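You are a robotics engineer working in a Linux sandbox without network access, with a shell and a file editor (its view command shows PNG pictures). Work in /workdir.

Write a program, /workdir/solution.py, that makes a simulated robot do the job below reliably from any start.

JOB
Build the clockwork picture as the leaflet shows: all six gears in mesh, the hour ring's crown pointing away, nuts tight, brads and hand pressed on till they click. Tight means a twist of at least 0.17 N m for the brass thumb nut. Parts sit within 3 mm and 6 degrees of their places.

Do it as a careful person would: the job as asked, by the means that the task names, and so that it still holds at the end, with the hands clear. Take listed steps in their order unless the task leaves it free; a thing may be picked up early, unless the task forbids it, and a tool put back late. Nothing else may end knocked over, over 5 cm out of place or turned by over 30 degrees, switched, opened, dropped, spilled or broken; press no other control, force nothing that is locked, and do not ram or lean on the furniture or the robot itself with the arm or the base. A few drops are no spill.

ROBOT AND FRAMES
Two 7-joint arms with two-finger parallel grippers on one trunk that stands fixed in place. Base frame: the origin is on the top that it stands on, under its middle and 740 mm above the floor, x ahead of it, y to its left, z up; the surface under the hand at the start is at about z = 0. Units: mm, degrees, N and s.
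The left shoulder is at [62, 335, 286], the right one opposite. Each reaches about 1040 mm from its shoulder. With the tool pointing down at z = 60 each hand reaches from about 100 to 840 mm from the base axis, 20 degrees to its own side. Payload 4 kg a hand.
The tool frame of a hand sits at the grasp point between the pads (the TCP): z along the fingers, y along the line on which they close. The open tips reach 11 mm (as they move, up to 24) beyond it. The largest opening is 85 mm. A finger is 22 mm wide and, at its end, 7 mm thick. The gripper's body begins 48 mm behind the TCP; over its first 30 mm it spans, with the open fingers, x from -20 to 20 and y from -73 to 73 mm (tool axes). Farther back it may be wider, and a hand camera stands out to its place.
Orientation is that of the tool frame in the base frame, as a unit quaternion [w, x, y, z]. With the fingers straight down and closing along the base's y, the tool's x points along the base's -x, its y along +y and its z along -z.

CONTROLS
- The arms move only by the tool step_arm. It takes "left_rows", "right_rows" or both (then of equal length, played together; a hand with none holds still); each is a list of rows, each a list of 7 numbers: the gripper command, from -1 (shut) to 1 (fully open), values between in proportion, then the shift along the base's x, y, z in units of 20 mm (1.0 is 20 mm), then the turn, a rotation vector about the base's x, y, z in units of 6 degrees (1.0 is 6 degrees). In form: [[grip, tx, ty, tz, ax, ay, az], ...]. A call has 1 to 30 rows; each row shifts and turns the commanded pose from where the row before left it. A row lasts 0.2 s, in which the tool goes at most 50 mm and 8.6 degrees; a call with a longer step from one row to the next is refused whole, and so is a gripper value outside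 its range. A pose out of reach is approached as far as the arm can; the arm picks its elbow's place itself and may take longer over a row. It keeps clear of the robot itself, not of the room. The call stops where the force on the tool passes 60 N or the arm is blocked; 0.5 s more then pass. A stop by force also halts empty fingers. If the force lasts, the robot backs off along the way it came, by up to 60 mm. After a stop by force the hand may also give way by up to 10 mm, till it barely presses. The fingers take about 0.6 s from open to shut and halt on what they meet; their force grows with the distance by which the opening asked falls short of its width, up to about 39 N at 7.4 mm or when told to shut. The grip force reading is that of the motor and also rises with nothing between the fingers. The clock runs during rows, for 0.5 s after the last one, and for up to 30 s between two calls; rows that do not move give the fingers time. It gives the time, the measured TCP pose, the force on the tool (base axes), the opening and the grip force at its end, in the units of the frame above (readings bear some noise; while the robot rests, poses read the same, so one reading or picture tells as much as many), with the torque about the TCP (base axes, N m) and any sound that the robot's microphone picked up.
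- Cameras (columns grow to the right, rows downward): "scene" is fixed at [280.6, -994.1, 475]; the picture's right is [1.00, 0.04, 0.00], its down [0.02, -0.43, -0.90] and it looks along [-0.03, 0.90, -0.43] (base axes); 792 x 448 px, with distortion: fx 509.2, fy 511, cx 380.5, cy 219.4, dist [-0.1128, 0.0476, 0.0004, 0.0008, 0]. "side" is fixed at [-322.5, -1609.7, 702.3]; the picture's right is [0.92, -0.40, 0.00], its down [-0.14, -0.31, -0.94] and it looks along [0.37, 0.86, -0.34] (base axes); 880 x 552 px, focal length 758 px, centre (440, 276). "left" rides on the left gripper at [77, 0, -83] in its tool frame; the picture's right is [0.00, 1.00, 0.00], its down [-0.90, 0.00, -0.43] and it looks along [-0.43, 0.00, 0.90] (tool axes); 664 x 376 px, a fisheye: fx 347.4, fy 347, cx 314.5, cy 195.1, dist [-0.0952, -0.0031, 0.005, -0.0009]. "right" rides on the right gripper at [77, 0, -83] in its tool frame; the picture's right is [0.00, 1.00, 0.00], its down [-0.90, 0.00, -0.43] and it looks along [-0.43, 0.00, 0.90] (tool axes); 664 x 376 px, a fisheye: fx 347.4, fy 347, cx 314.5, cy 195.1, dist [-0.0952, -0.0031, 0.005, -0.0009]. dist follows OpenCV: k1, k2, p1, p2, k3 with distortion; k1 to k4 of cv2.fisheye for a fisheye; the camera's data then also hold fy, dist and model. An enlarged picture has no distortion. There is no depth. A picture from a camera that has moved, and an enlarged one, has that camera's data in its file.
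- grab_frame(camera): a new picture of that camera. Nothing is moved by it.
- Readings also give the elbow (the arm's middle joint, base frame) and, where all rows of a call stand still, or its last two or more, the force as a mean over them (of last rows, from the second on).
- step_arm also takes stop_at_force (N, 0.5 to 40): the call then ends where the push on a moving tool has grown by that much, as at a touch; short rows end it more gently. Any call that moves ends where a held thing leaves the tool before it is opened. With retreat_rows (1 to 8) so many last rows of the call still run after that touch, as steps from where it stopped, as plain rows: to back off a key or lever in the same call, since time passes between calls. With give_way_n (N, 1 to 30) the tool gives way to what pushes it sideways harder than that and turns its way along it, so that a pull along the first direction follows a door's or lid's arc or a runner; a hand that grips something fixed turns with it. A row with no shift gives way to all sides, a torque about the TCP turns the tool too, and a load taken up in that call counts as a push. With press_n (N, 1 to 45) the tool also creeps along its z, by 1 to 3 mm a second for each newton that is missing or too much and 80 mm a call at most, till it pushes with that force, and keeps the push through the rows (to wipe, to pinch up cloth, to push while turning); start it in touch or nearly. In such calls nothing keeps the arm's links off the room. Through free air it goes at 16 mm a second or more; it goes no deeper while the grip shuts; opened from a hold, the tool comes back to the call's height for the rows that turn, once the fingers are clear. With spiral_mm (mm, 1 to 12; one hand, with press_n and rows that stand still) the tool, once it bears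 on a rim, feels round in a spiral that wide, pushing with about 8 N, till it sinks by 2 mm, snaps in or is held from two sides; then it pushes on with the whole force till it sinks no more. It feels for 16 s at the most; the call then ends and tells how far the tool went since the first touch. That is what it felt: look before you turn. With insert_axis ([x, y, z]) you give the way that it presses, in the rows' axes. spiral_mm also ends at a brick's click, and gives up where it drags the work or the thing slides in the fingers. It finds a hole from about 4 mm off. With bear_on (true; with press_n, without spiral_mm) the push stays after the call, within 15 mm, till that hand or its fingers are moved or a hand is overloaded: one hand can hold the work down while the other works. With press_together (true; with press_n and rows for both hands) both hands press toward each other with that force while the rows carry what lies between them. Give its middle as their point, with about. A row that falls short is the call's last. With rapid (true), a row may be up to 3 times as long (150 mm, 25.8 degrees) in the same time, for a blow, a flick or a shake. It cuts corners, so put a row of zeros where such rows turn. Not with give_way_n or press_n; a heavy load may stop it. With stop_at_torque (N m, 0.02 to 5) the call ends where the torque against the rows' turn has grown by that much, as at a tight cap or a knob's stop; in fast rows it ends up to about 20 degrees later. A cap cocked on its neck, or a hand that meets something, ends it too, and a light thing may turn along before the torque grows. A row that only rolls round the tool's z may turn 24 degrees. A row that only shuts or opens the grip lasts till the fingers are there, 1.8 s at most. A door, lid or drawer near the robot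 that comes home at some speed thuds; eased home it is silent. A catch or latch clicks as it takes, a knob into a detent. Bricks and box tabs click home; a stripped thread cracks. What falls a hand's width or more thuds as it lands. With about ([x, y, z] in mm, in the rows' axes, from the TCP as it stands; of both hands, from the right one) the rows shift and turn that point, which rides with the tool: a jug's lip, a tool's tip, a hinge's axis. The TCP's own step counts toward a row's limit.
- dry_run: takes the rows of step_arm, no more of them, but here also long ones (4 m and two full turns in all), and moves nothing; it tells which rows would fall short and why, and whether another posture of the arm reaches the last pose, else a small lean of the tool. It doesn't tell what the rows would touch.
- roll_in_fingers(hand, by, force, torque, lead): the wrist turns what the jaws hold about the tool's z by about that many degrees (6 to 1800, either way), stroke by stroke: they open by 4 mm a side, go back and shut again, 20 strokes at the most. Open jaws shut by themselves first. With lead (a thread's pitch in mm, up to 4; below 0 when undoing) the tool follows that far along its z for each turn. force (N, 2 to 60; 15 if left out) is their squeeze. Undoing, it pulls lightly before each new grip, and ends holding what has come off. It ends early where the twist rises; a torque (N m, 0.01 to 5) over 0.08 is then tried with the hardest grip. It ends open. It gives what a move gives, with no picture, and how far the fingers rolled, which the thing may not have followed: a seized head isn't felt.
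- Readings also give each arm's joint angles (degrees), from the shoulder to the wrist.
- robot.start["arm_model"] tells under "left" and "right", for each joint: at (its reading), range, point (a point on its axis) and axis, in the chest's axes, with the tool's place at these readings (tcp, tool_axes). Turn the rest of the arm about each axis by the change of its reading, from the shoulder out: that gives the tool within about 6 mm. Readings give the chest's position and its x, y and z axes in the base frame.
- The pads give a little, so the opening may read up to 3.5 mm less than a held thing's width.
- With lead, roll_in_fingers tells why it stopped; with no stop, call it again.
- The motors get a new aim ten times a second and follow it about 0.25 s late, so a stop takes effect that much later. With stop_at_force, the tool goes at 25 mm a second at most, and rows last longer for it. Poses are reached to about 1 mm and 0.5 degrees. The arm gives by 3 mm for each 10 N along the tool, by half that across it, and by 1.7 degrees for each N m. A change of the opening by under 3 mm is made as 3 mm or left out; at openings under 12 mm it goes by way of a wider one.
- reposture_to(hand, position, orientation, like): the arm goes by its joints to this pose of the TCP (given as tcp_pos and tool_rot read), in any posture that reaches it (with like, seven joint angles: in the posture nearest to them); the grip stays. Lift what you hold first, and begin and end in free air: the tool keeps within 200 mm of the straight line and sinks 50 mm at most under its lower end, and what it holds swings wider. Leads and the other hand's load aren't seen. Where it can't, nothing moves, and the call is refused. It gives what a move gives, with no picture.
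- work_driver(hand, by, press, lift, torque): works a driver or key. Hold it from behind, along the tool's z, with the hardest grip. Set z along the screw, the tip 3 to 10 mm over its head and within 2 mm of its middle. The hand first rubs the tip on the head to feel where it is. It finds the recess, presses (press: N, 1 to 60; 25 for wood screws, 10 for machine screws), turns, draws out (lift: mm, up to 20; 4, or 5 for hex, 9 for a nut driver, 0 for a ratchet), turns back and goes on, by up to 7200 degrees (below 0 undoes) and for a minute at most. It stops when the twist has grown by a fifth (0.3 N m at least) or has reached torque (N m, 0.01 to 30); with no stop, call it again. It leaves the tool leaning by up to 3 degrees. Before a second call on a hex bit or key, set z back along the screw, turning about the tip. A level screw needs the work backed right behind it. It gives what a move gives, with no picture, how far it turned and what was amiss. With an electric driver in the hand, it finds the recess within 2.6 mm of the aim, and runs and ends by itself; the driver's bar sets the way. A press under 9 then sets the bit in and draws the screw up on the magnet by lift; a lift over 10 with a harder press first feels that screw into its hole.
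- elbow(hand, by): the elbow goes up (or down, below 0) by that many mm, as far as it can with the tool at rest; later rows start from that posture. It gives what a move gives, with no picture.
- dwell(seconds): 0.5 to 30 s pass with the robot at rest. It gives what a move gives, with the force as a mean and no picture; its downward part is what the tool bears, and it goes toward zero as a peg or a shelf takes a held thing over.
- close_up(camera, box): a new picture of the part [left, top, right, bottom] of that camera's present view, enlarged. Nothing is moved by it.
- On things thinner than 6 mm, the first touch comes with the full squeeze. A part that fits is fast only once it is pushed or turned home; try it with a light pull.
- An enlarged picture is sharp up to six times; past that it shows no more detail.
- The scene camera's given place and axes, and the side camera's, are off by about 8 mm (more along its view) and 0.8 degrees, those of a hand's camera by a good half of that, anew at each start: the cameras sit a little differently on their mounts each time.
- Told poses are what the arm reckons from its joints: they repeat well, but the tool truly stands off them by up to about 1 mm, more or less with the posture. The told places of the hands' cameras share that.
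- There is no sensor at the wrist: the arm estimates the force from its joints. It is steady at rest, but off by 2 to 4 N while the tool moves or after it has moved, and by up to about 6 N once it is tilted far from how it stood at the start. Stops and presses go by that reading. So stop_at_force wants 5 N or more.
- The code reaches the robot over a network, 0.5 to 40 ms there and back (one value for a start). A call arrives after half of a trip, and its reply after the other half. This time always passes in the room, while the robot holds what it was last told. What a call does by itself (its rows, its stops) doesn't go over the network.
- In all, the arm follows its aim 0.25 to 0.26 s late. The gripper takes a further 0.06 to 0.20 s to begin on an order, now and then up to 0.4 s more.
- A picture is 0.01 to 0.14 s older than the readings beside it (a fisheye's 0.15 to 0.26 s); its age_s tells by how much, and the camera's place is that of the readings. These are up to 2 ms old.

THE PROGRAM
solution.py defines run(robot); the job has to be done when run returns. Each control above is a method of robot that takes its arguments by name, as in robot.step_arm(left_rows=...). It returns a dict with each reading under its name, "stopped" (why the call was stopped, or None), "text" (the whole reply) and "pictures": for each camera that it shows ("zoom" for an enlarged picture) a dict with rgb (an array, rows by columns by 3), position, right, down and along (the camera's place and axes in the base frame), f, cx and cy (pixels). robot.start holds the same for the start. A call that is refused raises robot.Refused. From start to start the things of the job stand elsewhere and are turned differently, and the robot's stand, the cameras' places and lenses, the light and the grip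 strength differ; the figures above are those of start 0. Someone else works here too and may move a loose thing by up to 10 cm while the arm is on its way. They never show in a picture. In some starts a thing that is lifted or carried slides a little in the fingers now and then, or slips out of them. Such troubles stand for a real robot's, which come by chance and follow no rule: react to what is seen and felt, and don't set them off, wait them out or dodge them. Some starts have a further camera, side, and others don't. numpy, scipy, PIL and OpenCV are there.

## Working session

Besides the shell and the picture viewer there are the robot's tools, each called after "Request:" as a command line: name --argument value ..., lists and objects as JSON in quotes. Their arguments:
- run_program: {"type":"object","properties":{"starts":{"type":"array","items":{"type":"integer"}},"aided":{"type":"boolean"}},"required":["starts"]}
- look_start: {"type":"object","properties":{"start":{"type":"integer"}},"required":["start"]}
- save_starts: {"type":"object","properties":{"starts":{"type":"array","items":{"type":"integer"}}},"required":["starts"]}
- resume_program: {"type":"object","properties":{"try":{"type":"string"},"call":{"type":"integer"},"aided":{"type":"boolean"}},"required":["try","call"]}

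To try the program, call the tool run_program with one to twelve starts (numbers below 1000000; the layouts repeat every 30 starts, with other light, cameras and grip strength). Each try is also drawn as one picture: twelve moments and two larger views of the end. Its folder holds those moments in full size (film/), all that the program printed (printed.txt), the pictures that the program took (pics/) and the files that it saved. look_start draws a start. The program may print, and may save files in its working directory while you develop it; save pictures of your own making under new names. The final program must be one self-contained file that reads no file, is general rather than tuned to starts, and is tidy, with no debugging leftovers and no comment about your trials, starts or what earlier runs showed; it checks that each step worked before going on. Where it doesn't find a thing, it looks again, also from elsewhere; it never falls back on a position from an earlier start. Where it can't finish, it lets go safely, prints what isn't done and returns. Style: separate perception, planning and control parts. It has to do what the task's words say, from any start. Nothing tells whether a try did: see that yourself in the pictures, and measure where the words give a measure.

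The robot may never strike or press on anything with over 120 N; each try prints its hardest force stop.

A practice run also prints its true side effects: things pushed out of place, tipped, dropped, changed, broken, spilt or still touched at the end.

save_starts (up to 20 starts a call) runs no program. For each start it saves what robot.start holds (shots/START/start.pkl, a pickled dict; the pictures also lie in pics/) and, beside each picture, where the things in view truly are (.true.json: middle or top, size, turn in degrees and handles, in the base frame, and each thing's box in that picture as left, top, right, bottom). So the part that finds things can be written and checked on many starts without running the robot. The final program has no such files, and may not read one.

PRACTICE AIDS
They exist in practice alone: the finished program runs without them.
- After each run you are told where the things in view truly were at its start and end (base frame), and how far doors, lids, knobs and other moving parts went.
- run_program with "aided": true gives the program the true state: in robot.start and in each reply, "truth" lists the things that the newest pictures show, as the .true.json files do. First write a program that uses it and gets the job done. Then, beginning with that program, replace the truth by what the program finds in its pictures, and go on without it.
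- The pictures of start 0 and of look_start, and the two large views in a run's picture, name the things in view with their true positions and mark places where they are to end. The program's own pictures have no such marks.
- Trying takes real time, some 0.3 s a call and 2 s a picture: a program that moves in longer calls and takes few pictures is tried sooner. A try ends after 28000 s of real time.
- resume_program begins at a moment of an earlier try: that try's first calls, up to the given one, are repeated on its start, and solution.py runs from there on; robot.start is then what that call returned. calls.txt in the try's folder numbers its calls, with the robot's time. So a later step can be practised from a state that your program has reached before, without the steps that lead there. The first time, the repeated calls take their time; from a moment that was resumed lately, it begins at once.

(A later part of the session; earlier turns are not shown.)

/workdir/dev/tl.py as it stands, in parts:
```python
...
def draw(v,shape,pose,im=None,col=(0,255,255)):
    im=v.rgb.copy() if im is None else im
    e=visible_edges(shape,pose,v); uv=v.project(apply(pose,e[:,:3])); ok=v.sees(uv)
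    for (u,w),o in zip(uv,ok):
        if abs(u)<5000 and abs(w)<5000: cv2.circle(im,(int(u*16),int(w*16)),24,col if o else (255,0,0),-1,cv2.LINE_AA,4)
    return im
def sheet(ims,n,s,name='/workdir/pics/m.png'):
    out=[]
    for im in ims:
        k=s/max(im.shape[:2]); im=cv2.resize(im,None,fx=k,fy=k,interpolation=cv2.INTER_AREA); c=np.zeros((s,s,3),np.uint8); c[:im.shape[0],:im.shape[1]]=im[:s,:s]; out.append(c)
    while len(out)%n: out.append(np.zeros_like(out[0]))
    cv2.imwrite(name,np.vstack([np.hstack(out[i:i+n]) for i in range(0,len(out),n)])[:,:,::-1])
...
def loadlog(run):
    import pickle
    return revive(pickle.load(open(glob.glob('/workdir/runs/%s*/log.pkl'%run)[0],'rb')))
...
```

Request:
run_program --starts '[4,5,6,7,8,9]' --aided true

```text
start 4: the program crashed; ended at 1293 s after 487 calls; force stops 0; side effects: none; picture: runs/025_start4/film.png
truly, at the start (base frame, mm): largest brass gear middle [144.0, 25.0, 14.0], turned -136.0 degrees; large pewter gear middle [128.0, -456.0, 7.0], turned -116.0 degrees; smallest copper gear middle [292.0, 184.0, 7.0], turned -169.0 degrees; medium brass gear middle [121.0, -136.0, 7.0], turned -94.0 degrees; small pewter gear middle [316.0, -327.0, 7.0], turned 108.0 degrees; broad copper gear middle [311.0, -218.0, 7.0], turned -31.0 degrees; copper spacer middle [233.0, 199.0, 7.0], turned 161.0 degrees; copper spacer middle [400.0, 352.0, 7.0], turned -95.0 degrees; hour ring middle [265.0, 302.0, 12.0], turned 0.0 degrees; enamel brad middle [300.0, -389.0, 6.0], turned -167.0 degrees; enamel brad middle [164.0, -55.0, 6.0], turned -39.0 degrees; enamel brad middle [460.0, -170.0, 6.0], turned 146.0 degrees; enamel brad middle [447.0, 30.0, 6.0], turned -123.0 degrees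; enamel brad middle [169.0, 369.0, 6.0], turned 131.0 degrees; brass thumb nut middle [318.0, 486.0, 7.0], turned 3.0 degrees; brass thumb nut middle [364.0, 198.0, 7.0], turned 39.0 degrees
truly, at the end (base frame, mm): largest brass gear middle [315.0, 73.0, 34.0], turned -61.0 degrees; large pewter gear middle [326.0, 16.0, 27.0], turned 152.0 degrees; smallest copper gear middle [291.0, -8.0, 27.0], turned 94.0 degrees; medium brass gear middle [282.0, -44.0, 27.0], turned -131.0 degrees; small pewter gear middle [320.0, -56.0, 27.0], turned -111.0 degrees; broad copper gear middle [346.0, -90.0, 27.0], turned 116.0 degrees; copper spacer middle [261.0, 73.0, 25.0], turned -19.0 degrees; copper spacer middle [367.0, 73.0, 25.0], turned -2.0 degrees; hour ring middle [321.0, 74.0, 34.0], turned -90.0 degrees; enamel brad middle [320.0, -56.0, 40.0], turned 15.0 degrees; enamel brad middle [326.0, 16.0, 40.0], turned 45.0 degrees; enamel brad middle [282.0, -44.0, 40.0], turned -105.0 degrees; enamel brad middle [291.0, -8.0, 40.0], turned 0.0 degrees; enamel brad middle [346.0, -90.0, 40.0], turned -165.0 degrees; brass thumb nut middle [367.0, 73.0, 44.0], turned 24.0 degrees; brass thumb nut middle [261.0, 73.0, 44.0], turned 119.0 degrees
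0.63 -0.08  0.87]
[458]   held [ 0.43 -0.59 27.77] [ 0.1   0.26 -0.02 -0.02  0.16  0.1 ] 0.88 0.37
[461]   board [313.42   0.47  17.83  -0.07   0.13  -0.47]
[462]   held [ 0.53 -0.33 27.75] [ 0.46 -0.17 -0.09 -0.01  0.66 -0.46] 0.92 0.42
[464]     feel [-0.25 -0.4   1.69] [-0.2, -0.8, 1.5] None
[464]   short 0.69
[468]     heard snap
[468]     feel [0.8  0.34 5.67] [-0.4, -1.6, -0.4] stopped in row 16 (left hand): the force on the tool changed by as muc
[469]   press 25 [ 0.6  -0.36 -1.23] [-2.1, 2.8, 24.6]
[472]   board [313.45   0.57  17.84  -0.09   0.13  -0.5 ]
[473]   seat [-0.01 -0.17 -0.33 -0.12  0.52 15.18] 0.94 0.25
Setback: the clock hand does not sit right
[473] == setback t 1291.5
[474]   board [313.46   0.58  17.91  -0.08   0.12  -0.5 ]
[475]   seat [-0.04 -0.14 -0.17  0.15  0.55 -0.71] 0.95 0.26
Setback: the clock hand does not sit right
[475] == setback t 1291.5
[476]   board [313.39   0.57  17.86  -0.09   0.12  -0.49]
[477]   seat [-0.03 -0.18 -0.24  0.1   0.53  0.2 ] 0.95 0.26
Setback: the clock hand does not sit right
[477] == setback t 1291.5
[478]   board [313.39   0.55  17.85  -0.09   0.13  -0.5 ]
[479]   seat [-0.02 -0.13 -0.32  0.17  0.66  3.08] 0.94 0.25
Setback: the clock hand does not sit right
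[479] == setback t 1291.5
[480]   board [313.41   0.57  17.84  -0.09   0.12  -0.5 ]
[481]   seat [-0.03 -0.2  -0.37 -0.14  0.72  4.67] 0.97 0.27
Setback: the clock hand does not sit right
[481] == setback t 1291.5
[482]   board [313.38   0.56  17.83  -0.09   0.12  -0.49]
[483]   seat [-0.   -0.15 -0.33  0.29  0.54 30.74] 0.97 0.28
Setback: the clock hand does not sit right
[483] == setback t 1291.5
[484]   board [313.39   0.58  17.92  -0.09   0.12  -0.5 ]
[485]   seat [-0.17 -0.15 -0.24  0.26  0.56 -5.17] 0.95 0.27
Setback: the clock hand does not sit right
[485] == setback t 1291.5
[486]   board [313.39   0.57  17.91  -0.1    0.12  -0.5 ]
[487]   seat [-0.06 -0.15 -0.26  0.48  0.43  5.31] 1.0 0.29
Setback: the clock hand does not sit right
[487] == setback t 1291.5
Traceback (most recent call last):
  File "solution.py", line 2, in run
    def run(robot): devrun(robot)
                    ~~~~~~^^^^^^^
  File "<string>", line 45, in devrun
  File "src", line 1533, in build
<run_path>.Setback: the clock hand could not be fitted

start 5: the program ran to its end; ended at 1330 s after 534 calls; force stops 0; side effects: none; picture: runs/025_start5/film.png
truly, at the start (base frame, mm): largest brass gear middle [379.0, 222.0, 14.0], turned -81.0 degrees; large pewter gear middle [90.0, -144.0, 7.0], turned -116.0 degrees; smallest copper gear middle [428.0, 346.0, 7.0], turned -20.0 degrees; medium brass gear middle [230.0, -214.0, 7.0], turned -69.0 degrees; small pewter gear middle [251.0, -308.0, 7.0], turned 92.0 degrees; broad copper gear middle [369.0, -278.0, 7.0], turned 116.0 degrees; copper spacer middle [251.0, 455.0, 7.0], turned -99.0 degrees; copper spacer middle [139.0, 221.0, 7.0], turned -174.0 degrees; hour ring middle [265.0, 302.0, 12.0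], turned 0.0 degrees; enamel brad middle [147.0, -278.0, 6.0], turned 82.0 degrees; enamel brad middle [161.0, 15.0, 6.0], turned -141.0 degrees; enamel brad middle [429.0, -173.0, 6.0], turned -99.0 degrees; enamel brad middle [536.0, -311.0, 6.0], turned -20.0 degrees; enamel brad middle [580.0, 271.0, 6.0], turned -33.0 degrees; brass thumb nut middle [364.0, 340.0, 7.0], turned 176.0 degrees; brass thumb nut middle [271.0, 177.0, 7.0], turned 108.0 degrees
truly, at the end (base frame, mm): largest brass gear middle [314.0, 73.0, 34.0], turned 39.0 degrees; large pewter gear middle [326.0, 16.0, 27.0], turned -120.0 degrees; smallest copper gear middle [291.0, -9.0, 27.0], turned -101.0 degrees; medium brass gear middle [281.0, -44.0, 27.0], turned -121.0 degrees; small pewter gear middle [320.0, -57.0, 27.0], turned 178.0 degrees; broad copper gear middle [346.0, -90.0, 27.0], turned -99.0 degrees; copper spacer middle [262.0, 73.0, 25.0], turned -174.0 degrees; copper spacer middle [368.0, 73.0, 25.0], turned -140.0 degrees; hour ring middle [321.0, 73.0, 34.0], turned -90.0 degrees; enamel brad middle [346.0, -90.0, 40.0], turned -1.0 degrees; enamel brad middle [326.0, 16.0, 40.0], turned -75.0 degrees; enamel brad middle [291.0, -8.0, 40.0], turned 165.0 degrees; enamel brad middle [282.0, -44.0, 40.0], turned 151.0 degrees; enamel brad middle [320.0, -56.0, 40.0], turned 45.0 degrees; brass thumb nut middle [367.0, 73.0, 44.0], turned -151.0 degrees; brass thumb nut middle [261.0, 73.0, 44.0], turned 47.0 degrees
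.03  51.56  45.35  -0.01]
[490]     feel [ 0.01 -0.32  1.18] [-1.8, -1.3, -1.1] None
[491]   opening 24.8 [ 0.11 -0.22  1.38]
[492]   held [ 0.27  0.11 28.83] [ 0.09 -0.28 -0.09  0.01 -0.14 -0.04] 1.0 0.66
[495]   board [313.76  -0.2   18.57  -0.1    0.05  -0.23]
[496]   held [ 0.36 -0.17 28.74] [ 0.14 -0.56 -0.33 -0.03 -0.28  2.86] 1.0 0.65
[498]     feel [-0.21  0.2   6.6 ] [-2.7, 0.2, 1.1] stopped in row 15 (right hand): the force on the tool changed by as mu
[498]   short 5.6
[500]     feel [ 0.32 -0.58  0.36] [-1.1, -0.7, 0.6] None
[501]     roll 900 0.3 [260.9  72.   68.4] 900.0 6 None [  63.42  447.31   92.49 -176.26    0.41]
[502]     feel [ 0.02 -0.28  0.36] [-3.2, -1.4, 0.3] None
[503]     roll 900 0.3 [260.7  73.2  65.9] 900.0 6 None [  63.94  448.79   89.98 -177.35    0.29]
[504]     feel [ 0.32 -0.08  0.56] [-3.6, -0.8, -1.3] None
[505]     roll 571.34 0.3 [260.5  72.6  65. ] 362.0 4 the twist at the wrist rose to the torque asked for [  63.39  448.46   89.1  -137.22    0.32]
[506]     roll 60 0.3 [260.6  73.4  65. ] 2.0 2 the twist at the wrist rose to the torque asked for [  63.51  449.31   89.1  -143.38    0.23]
[507]     roll 45 0.22 [260.6  73.2  64.9] 1.0 2 the twist at the wrist rose to the torque asked for [  63.5   449.13   89.   -144.1     0.24]
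[509]   board [313.63  -0.09  18.15  -0.12  -0.03  -0.29]
[510]   seat [ 0.01 -0.04 -0.03  0.08  0.12  1.78] 0.99 0.78
[510] == step 16 clock hand t 1294.7
[512]   lies clock hand right [ 340.52 -175.06    0.02    0.02    0.02  -46.84] 0.83 0.72 [ 28.63 319.4   51.01 -95.74   0.03]
[514]     feel [-0.93  0.37 -0.12] [-2.4, -1.9, 1.6] None
[515]   opening 16.0 [-0.93  0.37 -0.02]
[516]   held [ 0.64 -0.6  26.89] [-0.26  0.23 -0.07  0.   -0.    0.34] 0.78 0.54
[519]   board [313.57   0.48  18.51  -0.13   0.02  -0.33]
[520]   held [ 0.37 -0.36 26.82] [ 0.81 -0.   -0.58 -0.01 -0.81  1.64] 0.73 0.47
[522]     feel [0.49 0.04 1.14] [-1.2, -1.0, 4.7] None
[522]   short 0.14
[526]     heard snap
[526]     feel [-0.    0.38  5.52] [-3.2, -0.7, -0.2] stopped in row 16 (right hand): the force on the tool changed by as mu
[527]   press 25 [ 1.2   1.68 -1.38] [-5.5, -7.1, 26.3]
[530]   board [313.71   0.53  18.3   -0.13   0.02  -0.29]
[531]   seat [  0.02  -0.05  -0.05  -0.04   0.03 109.83] 0.79 0.31
Setback: the clock hand does not sit right
[531] == setback t 1324.3
[532]   board [313.65   0.49  18.22  -0.11   0.02  -0.29]
[533]   seat [  -0.13   -0.39    0.54    0.28   -0.11 -112.43] 0.83 0.55
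DONE 17

start 6: the program crashed; ended at 1122 s after 509 calls; force stops 0; side effects: none; picture: runs/025_start6/film.png
truly, at the start (base frame, mm): largest brass gear middle [393.0, 180.0, 14.0], turned 87.0 degrees; large pewter gear middle [130.0, -422.0, 7.0], turned -96.0 degrees; smallest copper gear middle [478.0, 289.0, 7.0], turned 115.0 degrees; medium brass gear middle [284.0, -259.0, 7.0], turned -104.0 degrees; small pewter gear middle [102.0, -225.0, 7.0], turned 19.0 degrees; broad copper gear middle [415.0, -400.0, 7.0], turned -42.0 degrees; copper spacer middle [97.0, 62.0, 7.0], turned -79.0 degrees; copper spacer middle [407.0, 397.0, 7.0], turned -131.0 degrees; hour ring middle [265.0, 302.0, 12.0], turned 0.0 degrees; enamel brad middle [155.0, -121.0, 6.0], turned -3.0 degrees; enamel brad middle [107.0, -113.0, 6.0], turned 136.0 degrees; enamel brad middle [242.0, -187.0, 6.0], turned -6.0 degrees; enamel brad middle [152.0, -41.0, 6.0], turned 146.0 degrees; enamel brad middle [438.0, -8.0, 6.0], turned -83.0 degrees; brass thumb nut middle [183.0, 14.0, 7.0], turned -132.0 degrees; brass thumb nut middle [159.0, 327.0, 7.0], turned -108.0 degrees
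truly, at the end (base frame, mm): largest brass gear middle [314.0, 73.0, 34.0], turned -60.0 degrees; large pewter gear middle [327.0, 16.0, 27.0], turned 72.0 degrees; smallest copper gear middle [291.0, -9.0, 27.0], turned 23.0 degrees; medium brass gear middle [282.0, -44.0, 27.0], turned -106.0 degrees; small pewter gear middle [320.0, -57.0, 27.0], turned -51.0 degrees; broad copper gear middle [346.0, -91.0, 27.0], turned 138.0 degrees; copper spacer middle [261.0, 73.0, 25.0], turned -35.0 degrees; copper spacer middle [368.0, 73.0, 25.0], turned -27.0 degrees; hour ring middle [321.0, 73.0, 34.0], turned -90.0 degrees; enamel brad middle [282.0, -44.0, 40.0], turned 105.0 degrees; enamel brad middle [291.0, -9.0, 40.0], turned -120.0 degrees; enamel brad middle [346.0, -91.0, 40.0], turned 120.0 degrees; enamel brad middle [327.0, 16.0, 40.0], turned 180.0 degrees; enamel brad middle [320.0, -57.0, 40.0], turned 135.0 degrees; brass thumb nut middle [367.0, 73.0, 44.0], turned -50.0 degrees; brass thumb nut middle [264.0, 191.0, 7.0], turned -172.0 degrees
d been
[460] == setback t 1018.4
[462]   lies brass thumb nut right [263.69 190.66  -0.02  -0.     0.     0.36] 0.46 0.37 [ 68.65 560.34  51.62 104.33  -0.  ]
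[465]     blob [264. 192.] 15.62 brass thumb nut
[466]     blob [426.  82.] 41.23 None
Setback: the brass thumb nut was not where it had been
[466] == setback t 1030.0
[468]   lies brass thumb nut right [263.41 190.93  -0.03  -0.     0.    -1.43] 0.47 0.38 [ 68.65 560.22  51.62 104.38  -0.  ]
[471]     blob [264.58 191.32] 15.65 brass thumb nut
[472]     blob [426.  84.] 31.62 None
Setback: the brass thumb nut was not where it had been
[472] == setback t 1042.2
[474]   lies brass thumb nut right [263.49 190.74  -0.03  -0.01   0.     0.65] 0.47 0.38 [ 68.64 560.51  51.62 104.49   0.  ]
[477]     blob [265. 191.] 15.81 brass thumb nut
[478]     blob [419.  78.] 40.11 None
Setback: the brass thumb nut was not where it had been
[478] == setback t 1054.0
[480]   lies brass thumb nut right [262.43 190.54  -0.04   0.    -0.01   7.03] 0.37 0.29 [ 68.62 560.26  51.62 119.22  -0.  ]
[483]     blob [264.89 190.92] 15.69 None
[484]     blob [428.  79.] 42.72 None
[487]     blob [264.45 190.64] 14.84 brass thumb nut
[488]     blob [447.  95.] 48.1 None
Setback: the brass thumb nut was not where it had been
[488] == setback t 1074.2
[491]   lies brass thumb nut right [265.22 189.9   -0.06   0.01   0.02  -6.76] 0.47 0.38 [  68.73  559.15   51.62 -105.75   -0.  ]
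[494]     blob [264.18 192.18] 15.88 brass thumb nut
[495]     blob [421.  80.] 38.33 None
Setback: the brass thumb nut was not where it had been
[495] == setback t 1091.7
[497]   lies brass thumb nut right [263.36 190.48  -0.03  -0.01   0.01  -3.23] 0.5 0.4 [ 68.62 560.52  51.62 104.31  -0.01]
[500]     blob [265. 191.] 15.81 None
[501]     blob [422.  82.] 40.45 None
[504]     blob [263.68 190.55] 14.73 None
[505]     blob [445.  96.] 47.93 None
[509]     blob [265.1 190.9] 15.69 brass thumb nut
Setback: the brass thumb nut was not where it had been
[509] == setback t 1122.2
Traceback (most recent call last):
  File "solution.py", line 2, in run
    def run(robot): devrun(robot)
                    ~~~~~~^^^^^^^
  File "<string>", line 45, in devrun
  File "src", line 1533, in build
<run_path>.Setback: the brass thumb nut could not be fitted

start 7: the program crashed; ended at 1409 s after 542 calls; force stops 0; side effects: none; picture: runs/025_start7/film.png
truly, at the start (base frame, mm): largest brass gear middle [398.0, 126.0, 14.0], turned 49.0 degrees; large pewter gear middle [373.0, -683.0, 7.0], turned 83.0 degrees; smallest copper gear middle [602.0, 37.0, 7.0], turned 88.0 degrees; medium brass gear middle [250.0, -622.0, 7.0], turned 119.0 degrees; small pewter gear middle [488.0, -581.0, 7.0], turned -46.0 degrees; broad copper gear middle [276.0, -406.0, 7.0], turned 96.0 degrees; copper spacer middle [117.0, 9.0, 7.0], turned -137.0 degrees; copper spacer middle [117.0, -35.0, 7.0], turned 13.0 degrees; hour ring middle [265.0, 102.0, 12.0], turned 0.0 degrees; enamel brad middle [207.0, -293.0, 6.0], turned -171.0 degrees; enamel brad middle [151.0, -420.0, 6.0], turned -148.0 degrees; enamel brad middle [195.0, -553.0, 6.0], turned -131.0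 degrees; enamel brad middle [542.0, -508.0, 6.0], turned -65.0 degrees; enamel brad middle [234.0, -22.0, 6.0], turned -105.0 degrees; brass thumb nut middle [389.0, -7.0, 7.0], turned 51.0 degrees; brass thumb nut middle [135.0, 202.0, 7.0], turned -14.0 degrees
truly, at the end (base frame, mm): largest brass gear middle [315.0, -128.0, 34.0], turned 129.0 degrees; large pewter gear middle [327.0, -185.0, 27.0], turned -78.0 degrees; smallest copper gear middle [292.0, -210.0, 27.0], turned 77.0 degrees; medium brass gear middle [282.0, -245.0, 27.0], turned 113.0 degrees; small pewter gear middle [321.0, -257.0, 27.0], turned 81.0 degrees; broad copper gear middle [347.0, -291.0, 27.0], turned -164.0 degrees; copper spacer middle [262.0, -129.0, 25.0], turned -16.0 degrees; copper spacer middle [368.0, -129.0, 25.0], turned -94.0 degrees; hour ring middle [322.0, -129.0, 34.0], turned -90.0 degrees; enamel brad middle [283.0, -245.0, 40.0], turned 120.0 degrees; enamel brad middle [347.0, -291.0, 40.0], turned -15.0 degrees; enamel brad middle [327.0, -185.0, 40.0], turned -155.0 degrees; enamel brad middle [320.0, -258.0, 40.0], turned 30.0 degrees; enamel brad middle [292.0, -210.0, 40.0], turned -165.0 degrees; brass thumb nut middle [368.0, -128.0, 44.0], turned 137.0 degrees; brass thumb nut middle [262.0, -128.0, 44.0], turned 45.0 degrees
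   -0.07 -0.06  0.    0.04 -0.35] 0.95 0.4
[516]   board [ 316.48 -199.43   18.19    0.09   -0.02    0.72]
[517]   held [ 0.4  -0.33 26.55] [-0.23  0.39 -0.14 -0.    0.76  0.25] 0.9 0.39
[519]     feel [ 0.32 -0.1   1.18] [2.3, -1.1, 3.9] None
[519]   short 0.18
[523]     feel [0.19 0.68 5.81] [1.7, -1.0, 1.4] stopped in row 17 (right hand): the force on the tool changed by as mu
[524]     heard snap
[524]   press 25 [ 0.59  0.28 -1.69] [-1.3, -4.1, 25.1]
[527]   board [ 315.43 -199.84   17.67    0.11    0.01    0.14]
[528]   seat [ 0.08  0.29 -0.61 -0.01 -0.12 -3.6 ] 0.94 0.25
Setback: the clock hand does not sit right
[528] == setback t 1407.1
[529]   board [ 315.41 -199.89   17.74    0.1     0.01    0.13]
[530]   seat [  0.16   0.28  -0.69  -0.02  -0.01 -61.52] 0.98 0.31
Setback: the clock hand does not sit right
[530] == setback t 1407.1
[531]   board [ 315.47 -199.95   17.76    0.1    -0.04    0.12]
[532]   seat [-0.26  0.21 -0.54 -0.17 -0.2   4.87] 0.94 0.25
Setback: the clock hand does not sit right
[532] == setback t 1407.1
[533]   board [ 315.48 -199.91   17.77    0.09   -0.03    0.13]
[534]   seat [-0.22  0.22 -0.69 -0.04 -0.1   6.12] 0.97 0.26
Setback: the clock hand does not sit right
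[534] == setback t 1407.1
[535]   board [ 315.47 -199.93   17.78    0.11   -0.04    0.13]
[536]   seat [-0.23  0.33 -0.73 -0.03  0.04 -1.12] 0.94 0.25
Setback: the clock hand does not sit right
[536] == setback t 1407.1
[537]   board [ 315.47 -199.94   17.72    0.1    -0.03    0.12]
[538]   seat [-0.13  0.34 -0.85 -0.11  0.08 -9.77] 0.93 0.3
Setback: the clock hand does not sit right
[538] == setback t 1407.1
[539]   board [ 315.46 -199.91   17.74    0.1    -0.03    0.13]
[540]   seat [-0.24  0.23 -0.7  -0.09 -0.05 -0.43] 0.94 0.25
Setback: the clock hand does not sit right
[540] == setback t 1407.1
[541]   board [ 315.46 -199.83   17.84    0.1    -0.03    0.13]
[542]   seat [-0.23  0.22 -0.67 -0.01 -0.06 -0.2 ] 1.0 0.28
Setback: the clock hand does not sit right
[542] == setback t 1407.1
Traceback (most recent call last):
  File "solution.py", line 2, in run
    def run(robot): devrun(robot)
                    ~~~~~~^^^^^^^
  File "<string>", line 45, in devrun
  File "src", line 1533, in build
<run_path>.Setback: the clock hand could not be fitted

start 8: the program crashed; ended at 1185 s after 479 calls; force stops 0; side effects: none; picture: runs/025_start8/film.png
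truly, at the start (base frame, mm): largest brass gear middle [461.0, 197.0, 14.0], turned 169.0 degrees; large pewter gear middle [79.0, -475.0, 7.0], turned 39.0 degrees; smallest copper gear middle [375.0, 76.0, 7.0], turned 8.0 degrees; medium brass gear middle [66.0, -174.0, 7.0], turned -175.0 degrees; small pewter gear middle [492.0, -380.0, 7.0], turned 39.0 degrees; broad copper gear middle [145.0, -181.0, 7.0], turned -174.0 degrees; copper spacer middle [463.0, -125.0, 7.0], turned 30.0 degrees; copper spacer middle [299.0, 94.0, 7.0], turned 91.0 degrees; hour ring middle [265.0, 202.0, 12.0], turned 0.0 degrees; enamel brad middle [393.0, -469.0, 6.0], turned -142.0 degrees; enamel brad middle [310.0, -380.0, 6.0], turned 11.0 degrees; enamel brad middle [279.0, -321.0, 6.0], turned 143.0 degrees; enamel brad middle [460.0, -544.0, 6.0], turned 89.0 degrees; enamel brad middle [437.0, 7.0, 6.0], turned -100.0 degrees; brass thumb nut middle [382.0, 214.0, 7.0], turned 58.0 degrees; brass thumb nut middle [161.0, 101.0, 7.0], turned -53.0 degrees
truly, at the end (base frame, mm): largest brass gear middle [314.0, -28.0, 34.0], turned -137.0 degrees; large pewter gear middle [327.0, -85.0, 27.0], turned 159.0 degrees; smallest copper gear middle [291.0, -109.0, 27.0], turned 12.0 degrees; medium brass gear middle [282.0, -145.0, 27.0], turned -46.0 degrees; small pewter gear middle [320.0, -157.0, 27.0], turned 150.0 degrees; broad copper gear middle [347.0, -191.0, 27.0], turned -12.0 degrees; copper spacer middle [261.0, -29.0, 25.0], turned -165.0 degrees; copper spacer middle [367.0, -28.0, 25.0], turned 166.0 degrees; hour ring middle [321.0, -28.0, 34.0], turned -90.0 degrees; enamel brad middle [327.0, -85.0, 40.0], turned 30.0 degrees; enamel brad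 middle [320.0, -157.0, 40.0], turned -180.0 degrees; enamel brad middle [347.0, -191.0, 40.0], turned -90.0 degrees; enamel brad middle [292.0, -110.0, 40.0], turned 75.0 degrees; enamel brad middle [282.0, -145.0, 40.0], turned -149.0 degrees; brass thumb nut middle [367.0, -28.0, 44.0], turned -32.0 degrees; brass thumb nut middle [261.0, -28.0, 44.0], turned 164.0 degrees
52 -0.   -0.   -0.    0.29] 0.77 0.46
[453]   board [ 314.72 -100.39   17.84   -0.02    0.06   -0.01]
[454]   held [-0.48 -0.16 27.37] [ 0.28  0.01 -0.5  -0.    0.3  -0.3 ] 0.74 0.43
[456]     feel [0.29 0.45 1.91] [0.6, -1.5, 5.8] None
[456]   short 0.91
[460]     heard snap
[460]     feel [0.12 0.13 5.17] [-0.1, -0.6, 0.0] stopped in row 17 (right hand): the force on the tool changed by as mu
[461]   press 25 [ 0.82  0.73 -1.83] [-3.9, -4.4, 24.9]
[464]   board [ 314.56 -100.15   17.91   -0.02    0.05   -0.  ]
[465]   seat [   0.07    0.13   -0.64    0.24   -0.34 -112.35] 0.74 0.29
Setback: the clock hand does not sit right
[465] == setback t 1183.0
[466]   board [ 314.5  -100.14   17.88   -0.      0.04   -0.01]
[467]   seat [-0.14 -0.01 -0.86  0.41  0.44  0.4 ] 0.76 0.31
Setback: the clock hand does not sit right
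[467] == setback t 1183.0
[468]   board [ 314.46 -100.08   17.96   -0.01    0.06   -0.01]
[469]   seat [-0.09 -0.02 -1.18  0.74  0.75 -0.39] 0.74 0.3
Setback: the clock hand does not sit right
[469] == setback t 1183.0
[470]   board [ 314.49 -100.05   17.94   -0.      0.05   -0.01]
[471]   seat [-0.09  0.04 -0.85  0.44  0.45  0.37] 0.74 0.3
Setback: the clock hand does not sit right
[471] == setback t 1183.0
[472]   board [ 314.49 -100.02   17.96    0.      0.04   -0.02]
[473]   seat [-0.08 -0.02 -0.93  0.42  0.66 -1.07] 0.81 0.32
Setback: the clock hand does not sit right
[473] == setback t 1183.0
[474]   board [ 314.5  -100.05   17.95    0.01    0.04   -0.01]
[475]   seat [-0.08 -0.03 -1.06  0.52  0.8   0.79] 0.78 0.32
Setback: the clock hand does not sit right
[475] == setback t 1183.0
[476]   board [ 314.49 -100.06   17.93    0.      0.04   -0.01]
[477]   seat [-0.08 -0.01 -1.02  0.62  0.65 -0.74] 0.85 0.34
Setback: the clock hand does not sit right
[477] == setback t 1183.0
[478]   board [ 314.49 -100.03   17.93   -0.      0.07   -0.02]
[479]   seat [-0.1   0.04 -0.84  0.49  0.48  1.01] 0.78 0.31
Setback: the clock hand does not sit right
[479] == setback t 1183.0
Traceback (most recent call last):
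  File "solution.py", line 2, in run
    def run(robot): devrun(robot)
                    ~~~~~~^^^^^^^
  File "<string>", line 45, in devrun
  File "src", line 1533, in build
<run_path>.Setback: the clock hand could not be fitted

start 9: the program ran to its end; ended at 1256 s after 455 calls; force stops 0; side effects: none; picture: runs/025_start9/film.png
truly, at the start (base frame, mm): largest brass gear middle [438.0, 314.0, 14.0], turned -81.0 degrees; large pewter gear middle [151.0, -51.0, 7.0], turned 126.0 degrees; smallest copper gear middle [381.0, 392.0, 7.0], turned -176.0 degrees; medium brass gear middle [218.0, -300.0, 7.0], turned -157.0 degrees; small pewter gear middle [335.0, -163.0, 7.0], turned 58.0 degrees; broad copper gear middle [483.0, -220.0, 7.0], turned 103.0 degrees; copper spacer middle [145.0, 208.0, 7.0], turned 88.0 degrees; copper spacer middle [165.0, 140.0, 7.0], turned -166.0 degrees; hour ring middle [270.0, 403.0, 12.0], turned -7.0 degrees; enamel brad middle [198.0, 133.0, 6.0], turned 2.0 degrees; enamel brad middle [407.0, -160.0, 6.0], turned 80.0 degrees; enamel brad middle [32.0, -108.0, 6.0], turned 120.0 degrees; enamel brad middle [335.0, -320.0, 6.0], turned 48.0 degrees; enamel brad middle [496.0, 446.0, 6.0], turned -145.0 degrees; brass thumb nut middle [425.0, 230.0, 7.0], turned -161.0 degrees; brass thumb nut middle [265.0, 265.0, 7.0], turned -24.0 degrees
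truly, at the end (base frame, mm): largest brass gear middle [315.0, 173.0, 34.0], turned 14.0 degrees; large pewter gear middle [327.0, 116.0, 27.0], turned -151.0 degrees; smallest copper gear middle [292.0, 91.0, 27.0], turned 171.0 degrees; medium brass gear middle [283.0, 56.0, 27.0], turned 99.0 degrees; small pewter gear middle [320.0, 43.0, 27.0], turned 6.0 degrees; broad copper gear middle [347.0, 10.0, 27.0], turned 99.0 degrees; copper spacer middle [263.0, 173.0, 25.0], turned -76.0 degrees; copper spacer middle [368.0, 173.0, 25.0], turned -2.0 degrees; hour ring middle [322.0, 173.0, 34.0], turned -90.0 degrees; enamel brad middle [320.0, 43.0, 40.0], turned -150.0 degrees; enamel brad middle [292.0, 91.0, 40.0], turned -151.0 degrees; enamel brad middle [347.0, 10.0, 40.0], turned 105.0 degrees; enamel brad middle [327.0, 116.0, 40.0], turned -135.0 degrees; enamel brad middle [282.0, 56.0, 40.0], turned -121.0 degrees; brass thumb nut middle [262.0, 173.0, 44.0], turned 62.0 degrees; brass thumb nut middle [368.0, 173.0, 44.0], turned -77.0 degrees
71   88.   -125.34   -0.03]
[404]   board [315.46 100.49  17.99   0.01  -0.    -0.14]
[405]   seat [ 0.27 -0.02  0.05  0.01  0.38 -1.76] 0.97 0.78
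[405] == step 15 brass thumb nut t 953.6
[408]   lies brass thumb nut left [424.84 229.78   0.02   0.02  -0.01   3.73] 1.0 0.8 [-15.28 378.28  51.65  19.1   -0.02]
[410]     feel [0.37 0.33 0.53] [-1.7, -1.8, -1.2] None
[411]   opening 24.9 [0.47 0.33 0.63]
[412]   held [-0.48  0.23 28.08] [ 0.24 -0.28 -0.07 -0.01 -0.12  0.22] 1.0 0.67
[415]   board [315.64 100.66  17.91  -0.01   0.04  -0.12]
[416]   held [-0.24 -0.05 28.01] [ 0.28 -0.08 -0.15 -0.04  0.02  0.1 ] 1.0 0.67
[418]     feel [ 0.12 -0.59  7.22] [-1.7, -1.1, -0.7] stopped in row 14 (left hand): the force on the tool changed by as muc
[418]   short 6.22
[420]     feel [-0.03  0.21  0.3 ] [-3.1, -1.2, -1.7] None
[421]     roll 900 0.3 [262.9 172.4  69.1] 870.0 6 None [-37.75 259.39  93.29 127.75  -0.24]
[422]     feel [-0.33  0.21 -0.28] [-2.4, 0.0, -2.1] None
[423]     roll 900 0.3 [263.4 172.4  65.1] 900.0 6 None [-37.28 260.04  89.28 126.63   0.  ]
[424]     feel [-0.23 -0.49  0.02] [-0.9, -1.3, -3.6] None
[425]     roll 622.89 0.3 [262.6 172.7  64.1] 399.0 6 the twist at the wrist rose to the torque asked for [-38.08 257.07  88.3  -36.32   0.23]
[426]     roll 60 0.3 [262.3 172.8  64.9] 60.0 2 None [-38.33 254.88  89.09 -68.66   0.3 ]
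[427]     roll 45 0.22 [262.6 173.1  64.8] 1.0 2 the twist at the wrist rose to the torque asked for [-38.22 254.83  88.99 -73.95   0.32]
[429]   board [315.29 100.95  17.68  -0.04   0.    -0.09]
[430]   seat [ 0.07  0.21 -0.11 -0.17  0.38  1.92] 0.98 0.78
[430] == step 16 clock hand t 1205.5
[434]   lies clock hand right [ 424.9  -283.96    0.04    0.02   -0.03   99.59] 0.74 0.63 [  7.29 367.99  51.12 102.61  -0.02]
[436]     feel [ 0.3   0.07 -1.14] [0.0, -0.5, 2.2] None
[437]   opening 15.6 [ 0.4   0.17 -1.04]
[438]   held [-0.02 -0.43 25.86] [ 0.12  0.62 -0.12  0.    0.01 -0.8 ] 0.73 0.49
[442]   board [315.36 100.75  18.14  -0.06   0.03  -0.09]
[443]   held [ 0.1   0.19 25.74] [ 0.33 -0.43  0.17  0.01  0.75  0.19] 0.86 0.51
[445]     feel [0.03 0.44 1.13] [-0.3, -1.5, 3.8] None
[445]   short 0.13
[449]     feel [0.2  1.08 5.91] [0.4, -0.8, 3.4] stopped in row 18 (right hand): the force on the tool changed by as mu
[450]     heard snap
[450]   press 25 [ 0.7   1.08 -1.69] [-2.9, -6.8, 26.1]
[453]   board [315.07 100.99  18.05  -0.09   0.06  -0.13]
[454]   seat [ 0.37  0.14  0.17 -0.3   0.18  0.53] 0.84 0.54
DONE 17
```

```bash
cd /workdir && python - <<'E'
exec(open('dev/tl.py').read())
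ims=[]
for s in (4,5,7,8,9):
    L=loadlog('025_start%d'%s)
    e=[x for x in L if x[0]=='seat' and x[2]=='clock hand'][0]
    ims.append(draw(e[1],HAND,e[5])); del L
    h=e
ims.append(cv2.imread('runs/025_start4/film.png')[:,:,::-1])
sheet(ims[:5],3,480)
E
grep -h "Setback\|MISS\|skipped" runs/025_start*/printed.txt | sort | uniq -c | cut -c1-200; grep -n "Setback" runs/025_start6/printed.txt | cut -c1-200 | head -12
```

```text
      1 <run_path>.Setback: the brass thumb nut could not be fitted
      3 <run_path>.Setback: the clock hand could not be fitted
      7 Setback: the brass thumb nut was not where it had been
     25 Setback: the clock hand does not sit right
      3 Setback: the fingers missed the large pewter gear
      1 Setback: the fingers missed the largest brass gear
      2 Setback: the fingers missed the medium brass gear
      4 Setback: the hour ring does not show in the fingers
      3 Setback: the large pewter gear was not where it had been
      1 Setback: the largest brass gear was not where it had been
      2 Setback: the left arm did not get there: stopped in row 5 (left hand): the held thing left the tool; the commanded pose is now the measured one
      2 Setback: the medium brass gear was not where it had been
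      1 Setback: the right arm did not get there: stopped in row 6 (right hand): the held thing left the tool; the commanded pose is now the measured one
85:Setback: the fingers missed the medium brass gear
89:Setback: the medium brass gear was not where it had been
259:Setback: the right arm did not get there: stopped in row 6 (right hand): the held thing left the tool; the commanded pose is now the measured one
265:Setback: the brass thumb nut was not where it had been
270:Setback: the brass thumb nut was not where it had been
275:Setback: the brass thumb nut was not where it had been
280:Setback: the brass thumb nut was not where it had been
287:Setback: the brass thumb nut was not where it had been
292:Setback: the brass thumb nut was not where it had been
300:Setback: the brass thumb nut was not where it had been
312:<run_path>.Setback: the brass thumb nut could not be fitted
```

View /workdir/pics/m.png

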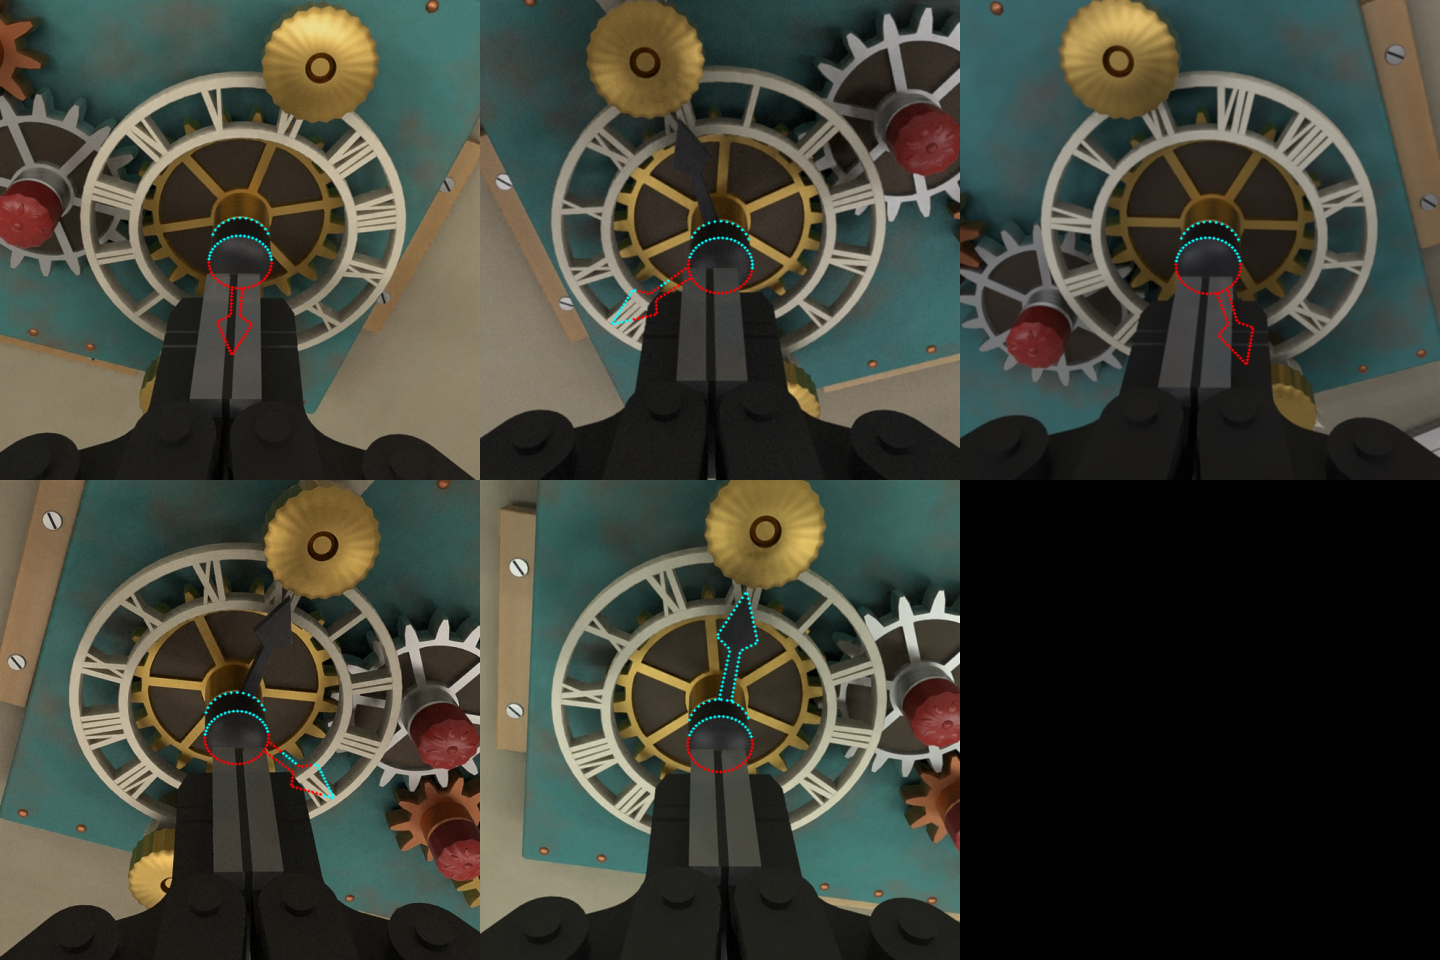

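```bash
cd /workdir && for s in 4 5 6 7 8 9; do echo "--- $s"; grep -B4 -A1 "Setback: the fingers missed\|Setback: the hour ring\|Setback: the left arm" runs/025_start$s/printed.txt | grep -v "==\|^--" | cut -c1-190; done | head -90
```

```text
--- 4
[121]     feel [ 0.34 -0.58  2.13] [1.6, 0.4, 0.6] stopped in row 17 (right hand): the force on the tool changed by as mu
[127]   lies large pewter gear left [ 191.43 -298.44   -0.06    0.03    0.05  118.  ] 0.94 0.94 [-78.17 642.73  56.1   37.71   0.  ]
[129]     feel [ 0.17 -0.06 -0.44] [0.5, -2.8, -1.0] None
[130]   opening 0.0 [ 0.17 -0.06 -0.34]
Setback: the fingers missed the large pewter gear
--- 5
[135]   lies smallest copper gear left [428.85 346.22  -0.04  -0.01   0.02  16.63] 0.97 0.96 [   2.45  367.87   55.99 -115.74   -0.04]
[137]     feel [-0.16  0.26  1.14] [-0.6, -1.9, -0.2] None
[138]   opening 16.0 [-0.06  0.26  1.24]
[139]   held [ 0.18 -0.19 33.14] [-0.19 -0.16  0.05  0.04  0.    0.01] 0.98 0.61
Setback: the left arm did not get there: stopped in row 5 (left hand): the held thing left the tool; the commanded pose is now the measured one
[164]   lies medium brass gear left [ 231.02 -213.62   -0.11   -0.05   -0.01    8.47] 0.96 0.96 [-72.7  570.44  55.98  60.84  -0.02]
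[166]     feel [ 0.69 -0.2  -0.49] [-0.3, -0.9, -0.3] None
[167]   opening 0.0 [ 0.69 -0.2  -0.49]
Setback: the fingers missed the medium brass gear
[407]   opening 19.9 [-0.06 -0.32 -0.82]
[408]   held [57.8  -0.16 18.97] [-0.    0.5   0.01 -0.06  0.05  0.44] 0.84 0.74
[411]   board [314.74  -0.66  18.04  -0.15  -0.01  -0.3 ]
[412]   held [57.79  0.34 18.98] [-1.7   0.13  0.98  0.31 -2.84 -0.11] 0.28 0.26
Setback: the hour ring does not show in the fingers
[414]   board [314.91  -0.77  18.39  -0.13  -0.05  -0.33]
[415]   held [57.79  0.34 18.98] [-1.57 -0.5   0.72 -0.22 -2.75  0.21] 0.29 0.27
Setback: the hour ring does not show in the fingers
[427]   opening 19.9 [-0.86 -0.01 -0.01]
[428]   held [57.24 -0.86 24.98] [-0.02  0.03  0.14  0.01 -0.04 -0.24] 0.81 0.74
[431]   board [315.76  -0.61  18.01  -0.13  -0.03  -0.01]
[432]   held [57.22 -0.83 25.13] [-1.78  0.23  1.05 -0.14 -5.06  0.35] 0.33 0.31
Setback: the hour ring does not show in the fingers
[434]   board [315.73  -0.29  18.19  -0.12  -0.03   0.02]
[435]   held [57.22 -0.83 25.13] [-1.76 -0.57  1.08  0.03 -2.34  0.87] 0.25 0.24
Setback: the hour ring does not show in the fingers
--- 6
[167]   lies medium brass gear left [ 284.11 -258.3     0.02    0.09    0.05   -1.27] 0.95 0.95 [-69.3  629.53  56.07  -2.4    0.04]
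[169]     feel [ 0.28 -0.28 -0.12] [-0.3, 0.5, 0.0] None
[170]   opening 0.0 [ 0.28 -0.28 -0.12]
Setback: the fingers missed the medium brass gear
--- 7
[104]   lies largest brass gear left [398.45 126.4   -0.14   0.14  -0.05  -4.52] 0.8 0.8 [ -31.1   394.09   56.02 -113.35    0.09]
[106]     feel [-0.34  0.17 -0.26] [-0.4, -0.2, -0.2] None
[107]   opening 15.6 [-0.34  0.17 -0.26]
[108]   held [-0.25 -0.42 31.63] [-0.16  0.24  0.16  0.06  0.02 -0.2 ] 0.81 0.48
Setback: the left arm did not get there: stopped in row 5 (left hand): the held thing left the tool; the commanded pose is now the measured one
[136]   lies large pewter gear right [ 373.3  -683.32   -0.11   -0.01    0.04    2.66] 0.95 0.95 [ -48.23  472.38   56.   -119.13   -0.04]
[138]     feel [-0.12 -0.    1.31] [0.1, 0.0, 1.3] None
[139]   opening 0.0 [-0.02 -0.    1.31]
Setback: the fingers missed the large pewter gear
--- 8
[102]   lies largest brass gear left [461.32 197.6   -0.04   0.09  -0.02   7.54] 0.82 0.82 [-18.14 421.17  56.4  -94.34  -0.02]
[104]     feel [ 0.07  0.5  -0.86] [0.2, 0.2, 0.5] None
[105]   opening 0.0 [ 0.07  0.5  -0.86]
Setback: the fingers missed the largest brass gear
--- 9
[118]   lies large pewter gear right [150.97 -50.99  -0.07   0.03   0.06   6.11] 0.95 0.95 [  71.95  293.87   56.07 -115.81    0.02]
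[120]     feel [ 0.22 -0.81  1.27] [-0.1, -0.9, 0.5] None
[121]   opening 0.0 [ 0.22 -0.81  1.27]
Setback: the fingers missed the large pewter gear
```

```bash
cd /workdir && sed -n '/step 13/,/step 14/p' runs/025_start5/printed.txt | cut -c1-190 | tail -32; python - <<'E'
exec(open('dev/tl.py').read())
import pickle
L=[x for x in loadlog('025_start5') if x[0]=='held' and x[2]=='hour ring']
print([x[-1] for x in L])
sheet([draw(e[1],RING,e[5]) for e in L[:6]],3,500)
pickle.dump([[x[0],{'view':{k:v for k,v in x[1].__dict__.items() if k!='tone'}}]+x[2:] for x in L],open('dev/ringheld.pkl','wb'))
E
```

```text
[412]   held [57.79  0.34 18.98] [-1.7   0.13  0.98  0.31 -2.84 -0.11] 0.28 0.26
Setback: the hour ring does not show in the fingers
[412] == setback t 716.0
[414]   board [314.91  -0.77  18.39  -0.13  -0.05  -0.33]
[415]   held [57.79  0.34 18.98] [-1.57 -0.5   0.72 -0.22 -2.75  0.21] 0.29 0.27
Setback: the hour ring does not show in the fingers
[415] == setback t 717.5
[418]     feel [0.41 0.11 7.41] [-2.6, -0.8, 0.3] stopped in row 12 (right hand): the force on the tool changed by as mu
[424]   lies hour ring left [ 256.25 -240.41   -0.01   -0.08   -0.08 -104.72] 0.84 0.84 [-67.92 555.61  49.02 -37.41   0.  ]
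[426]     feel [-0.76 -0.01 -0.01] [-0.3, -0.6, 0.5] None
[427]   opening 19.9 [-0.86 -0.01 -0.01]
[428]   held [57.24 -0.86 24.98] [-0.02  0.03  0.14  0.01 -0.04 -0.24] 0.81 0.74
[431]   board [315.76  -0.61  18.01  -0.13  -0.03  -0.01]
[432]   held [57.22 -0.83 25.13] [-1.78  0.23  1.05 -0.14 -5.06  0.35] 0.33 0.31
Setback: the hour ring does not show in the fingers
[432] == setback t 753.3
[434]   board [315.73  -0.29  18.19  -0.12  -0.03   0.02]
[435]   held [57.22 -0.83 25.13] [-1.76 -0.57  1.08  0.03 -2.34  0.87] 0.25 0.24
Setback: the hour ring does not show in the fingers
[435] == setback t 754.7
[438]     feel [ 0.55 -0.51  1.89] [-0.5, -0.3, 4.4] None
[442]   lies hour ring left [ 226.34 -241.19   -0.08   -0.06   -0.09  -74.6 ] 0.82 0.82 [-73.65 536.38  49.02  -1.33   0.  ]
[444]     feel [ 0.24 -0.04  0.86] [-1.0, -1.5, 0.0] None
[445]   opening 19.9 [ 0.34 -0.04  1.06]
[446]   held [57.44  0.2  25.82] [-0.16 -0.39  0.01 -0.02  0.09  0.3 ] 0.81 0.75
[449]   board [315.71  -0.78  18.01  -0.13  -0.05   0.  ]
[450]   held [57.28 -0.19 25.82] [-0.35  0.52  0.06 -0.12  0.16 -0.08] 0.8 0.73
[452]     feel [ 0.13 -0.27  0.71] [-1.9, -0.3, 4.2] None
[452]   short -0.29
[455]   board [315.93  -0.41  18.39  -0.1   -0.04   0.04]
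[456]   seat [ 0.12 -0.27  0.51 -0.08 -0.57 -0.16] 0.81 0.81
[456] == step 14 brass thumb nut t 788.8
[408, 412, 415, 428, 432, 435, 446, 450]
```

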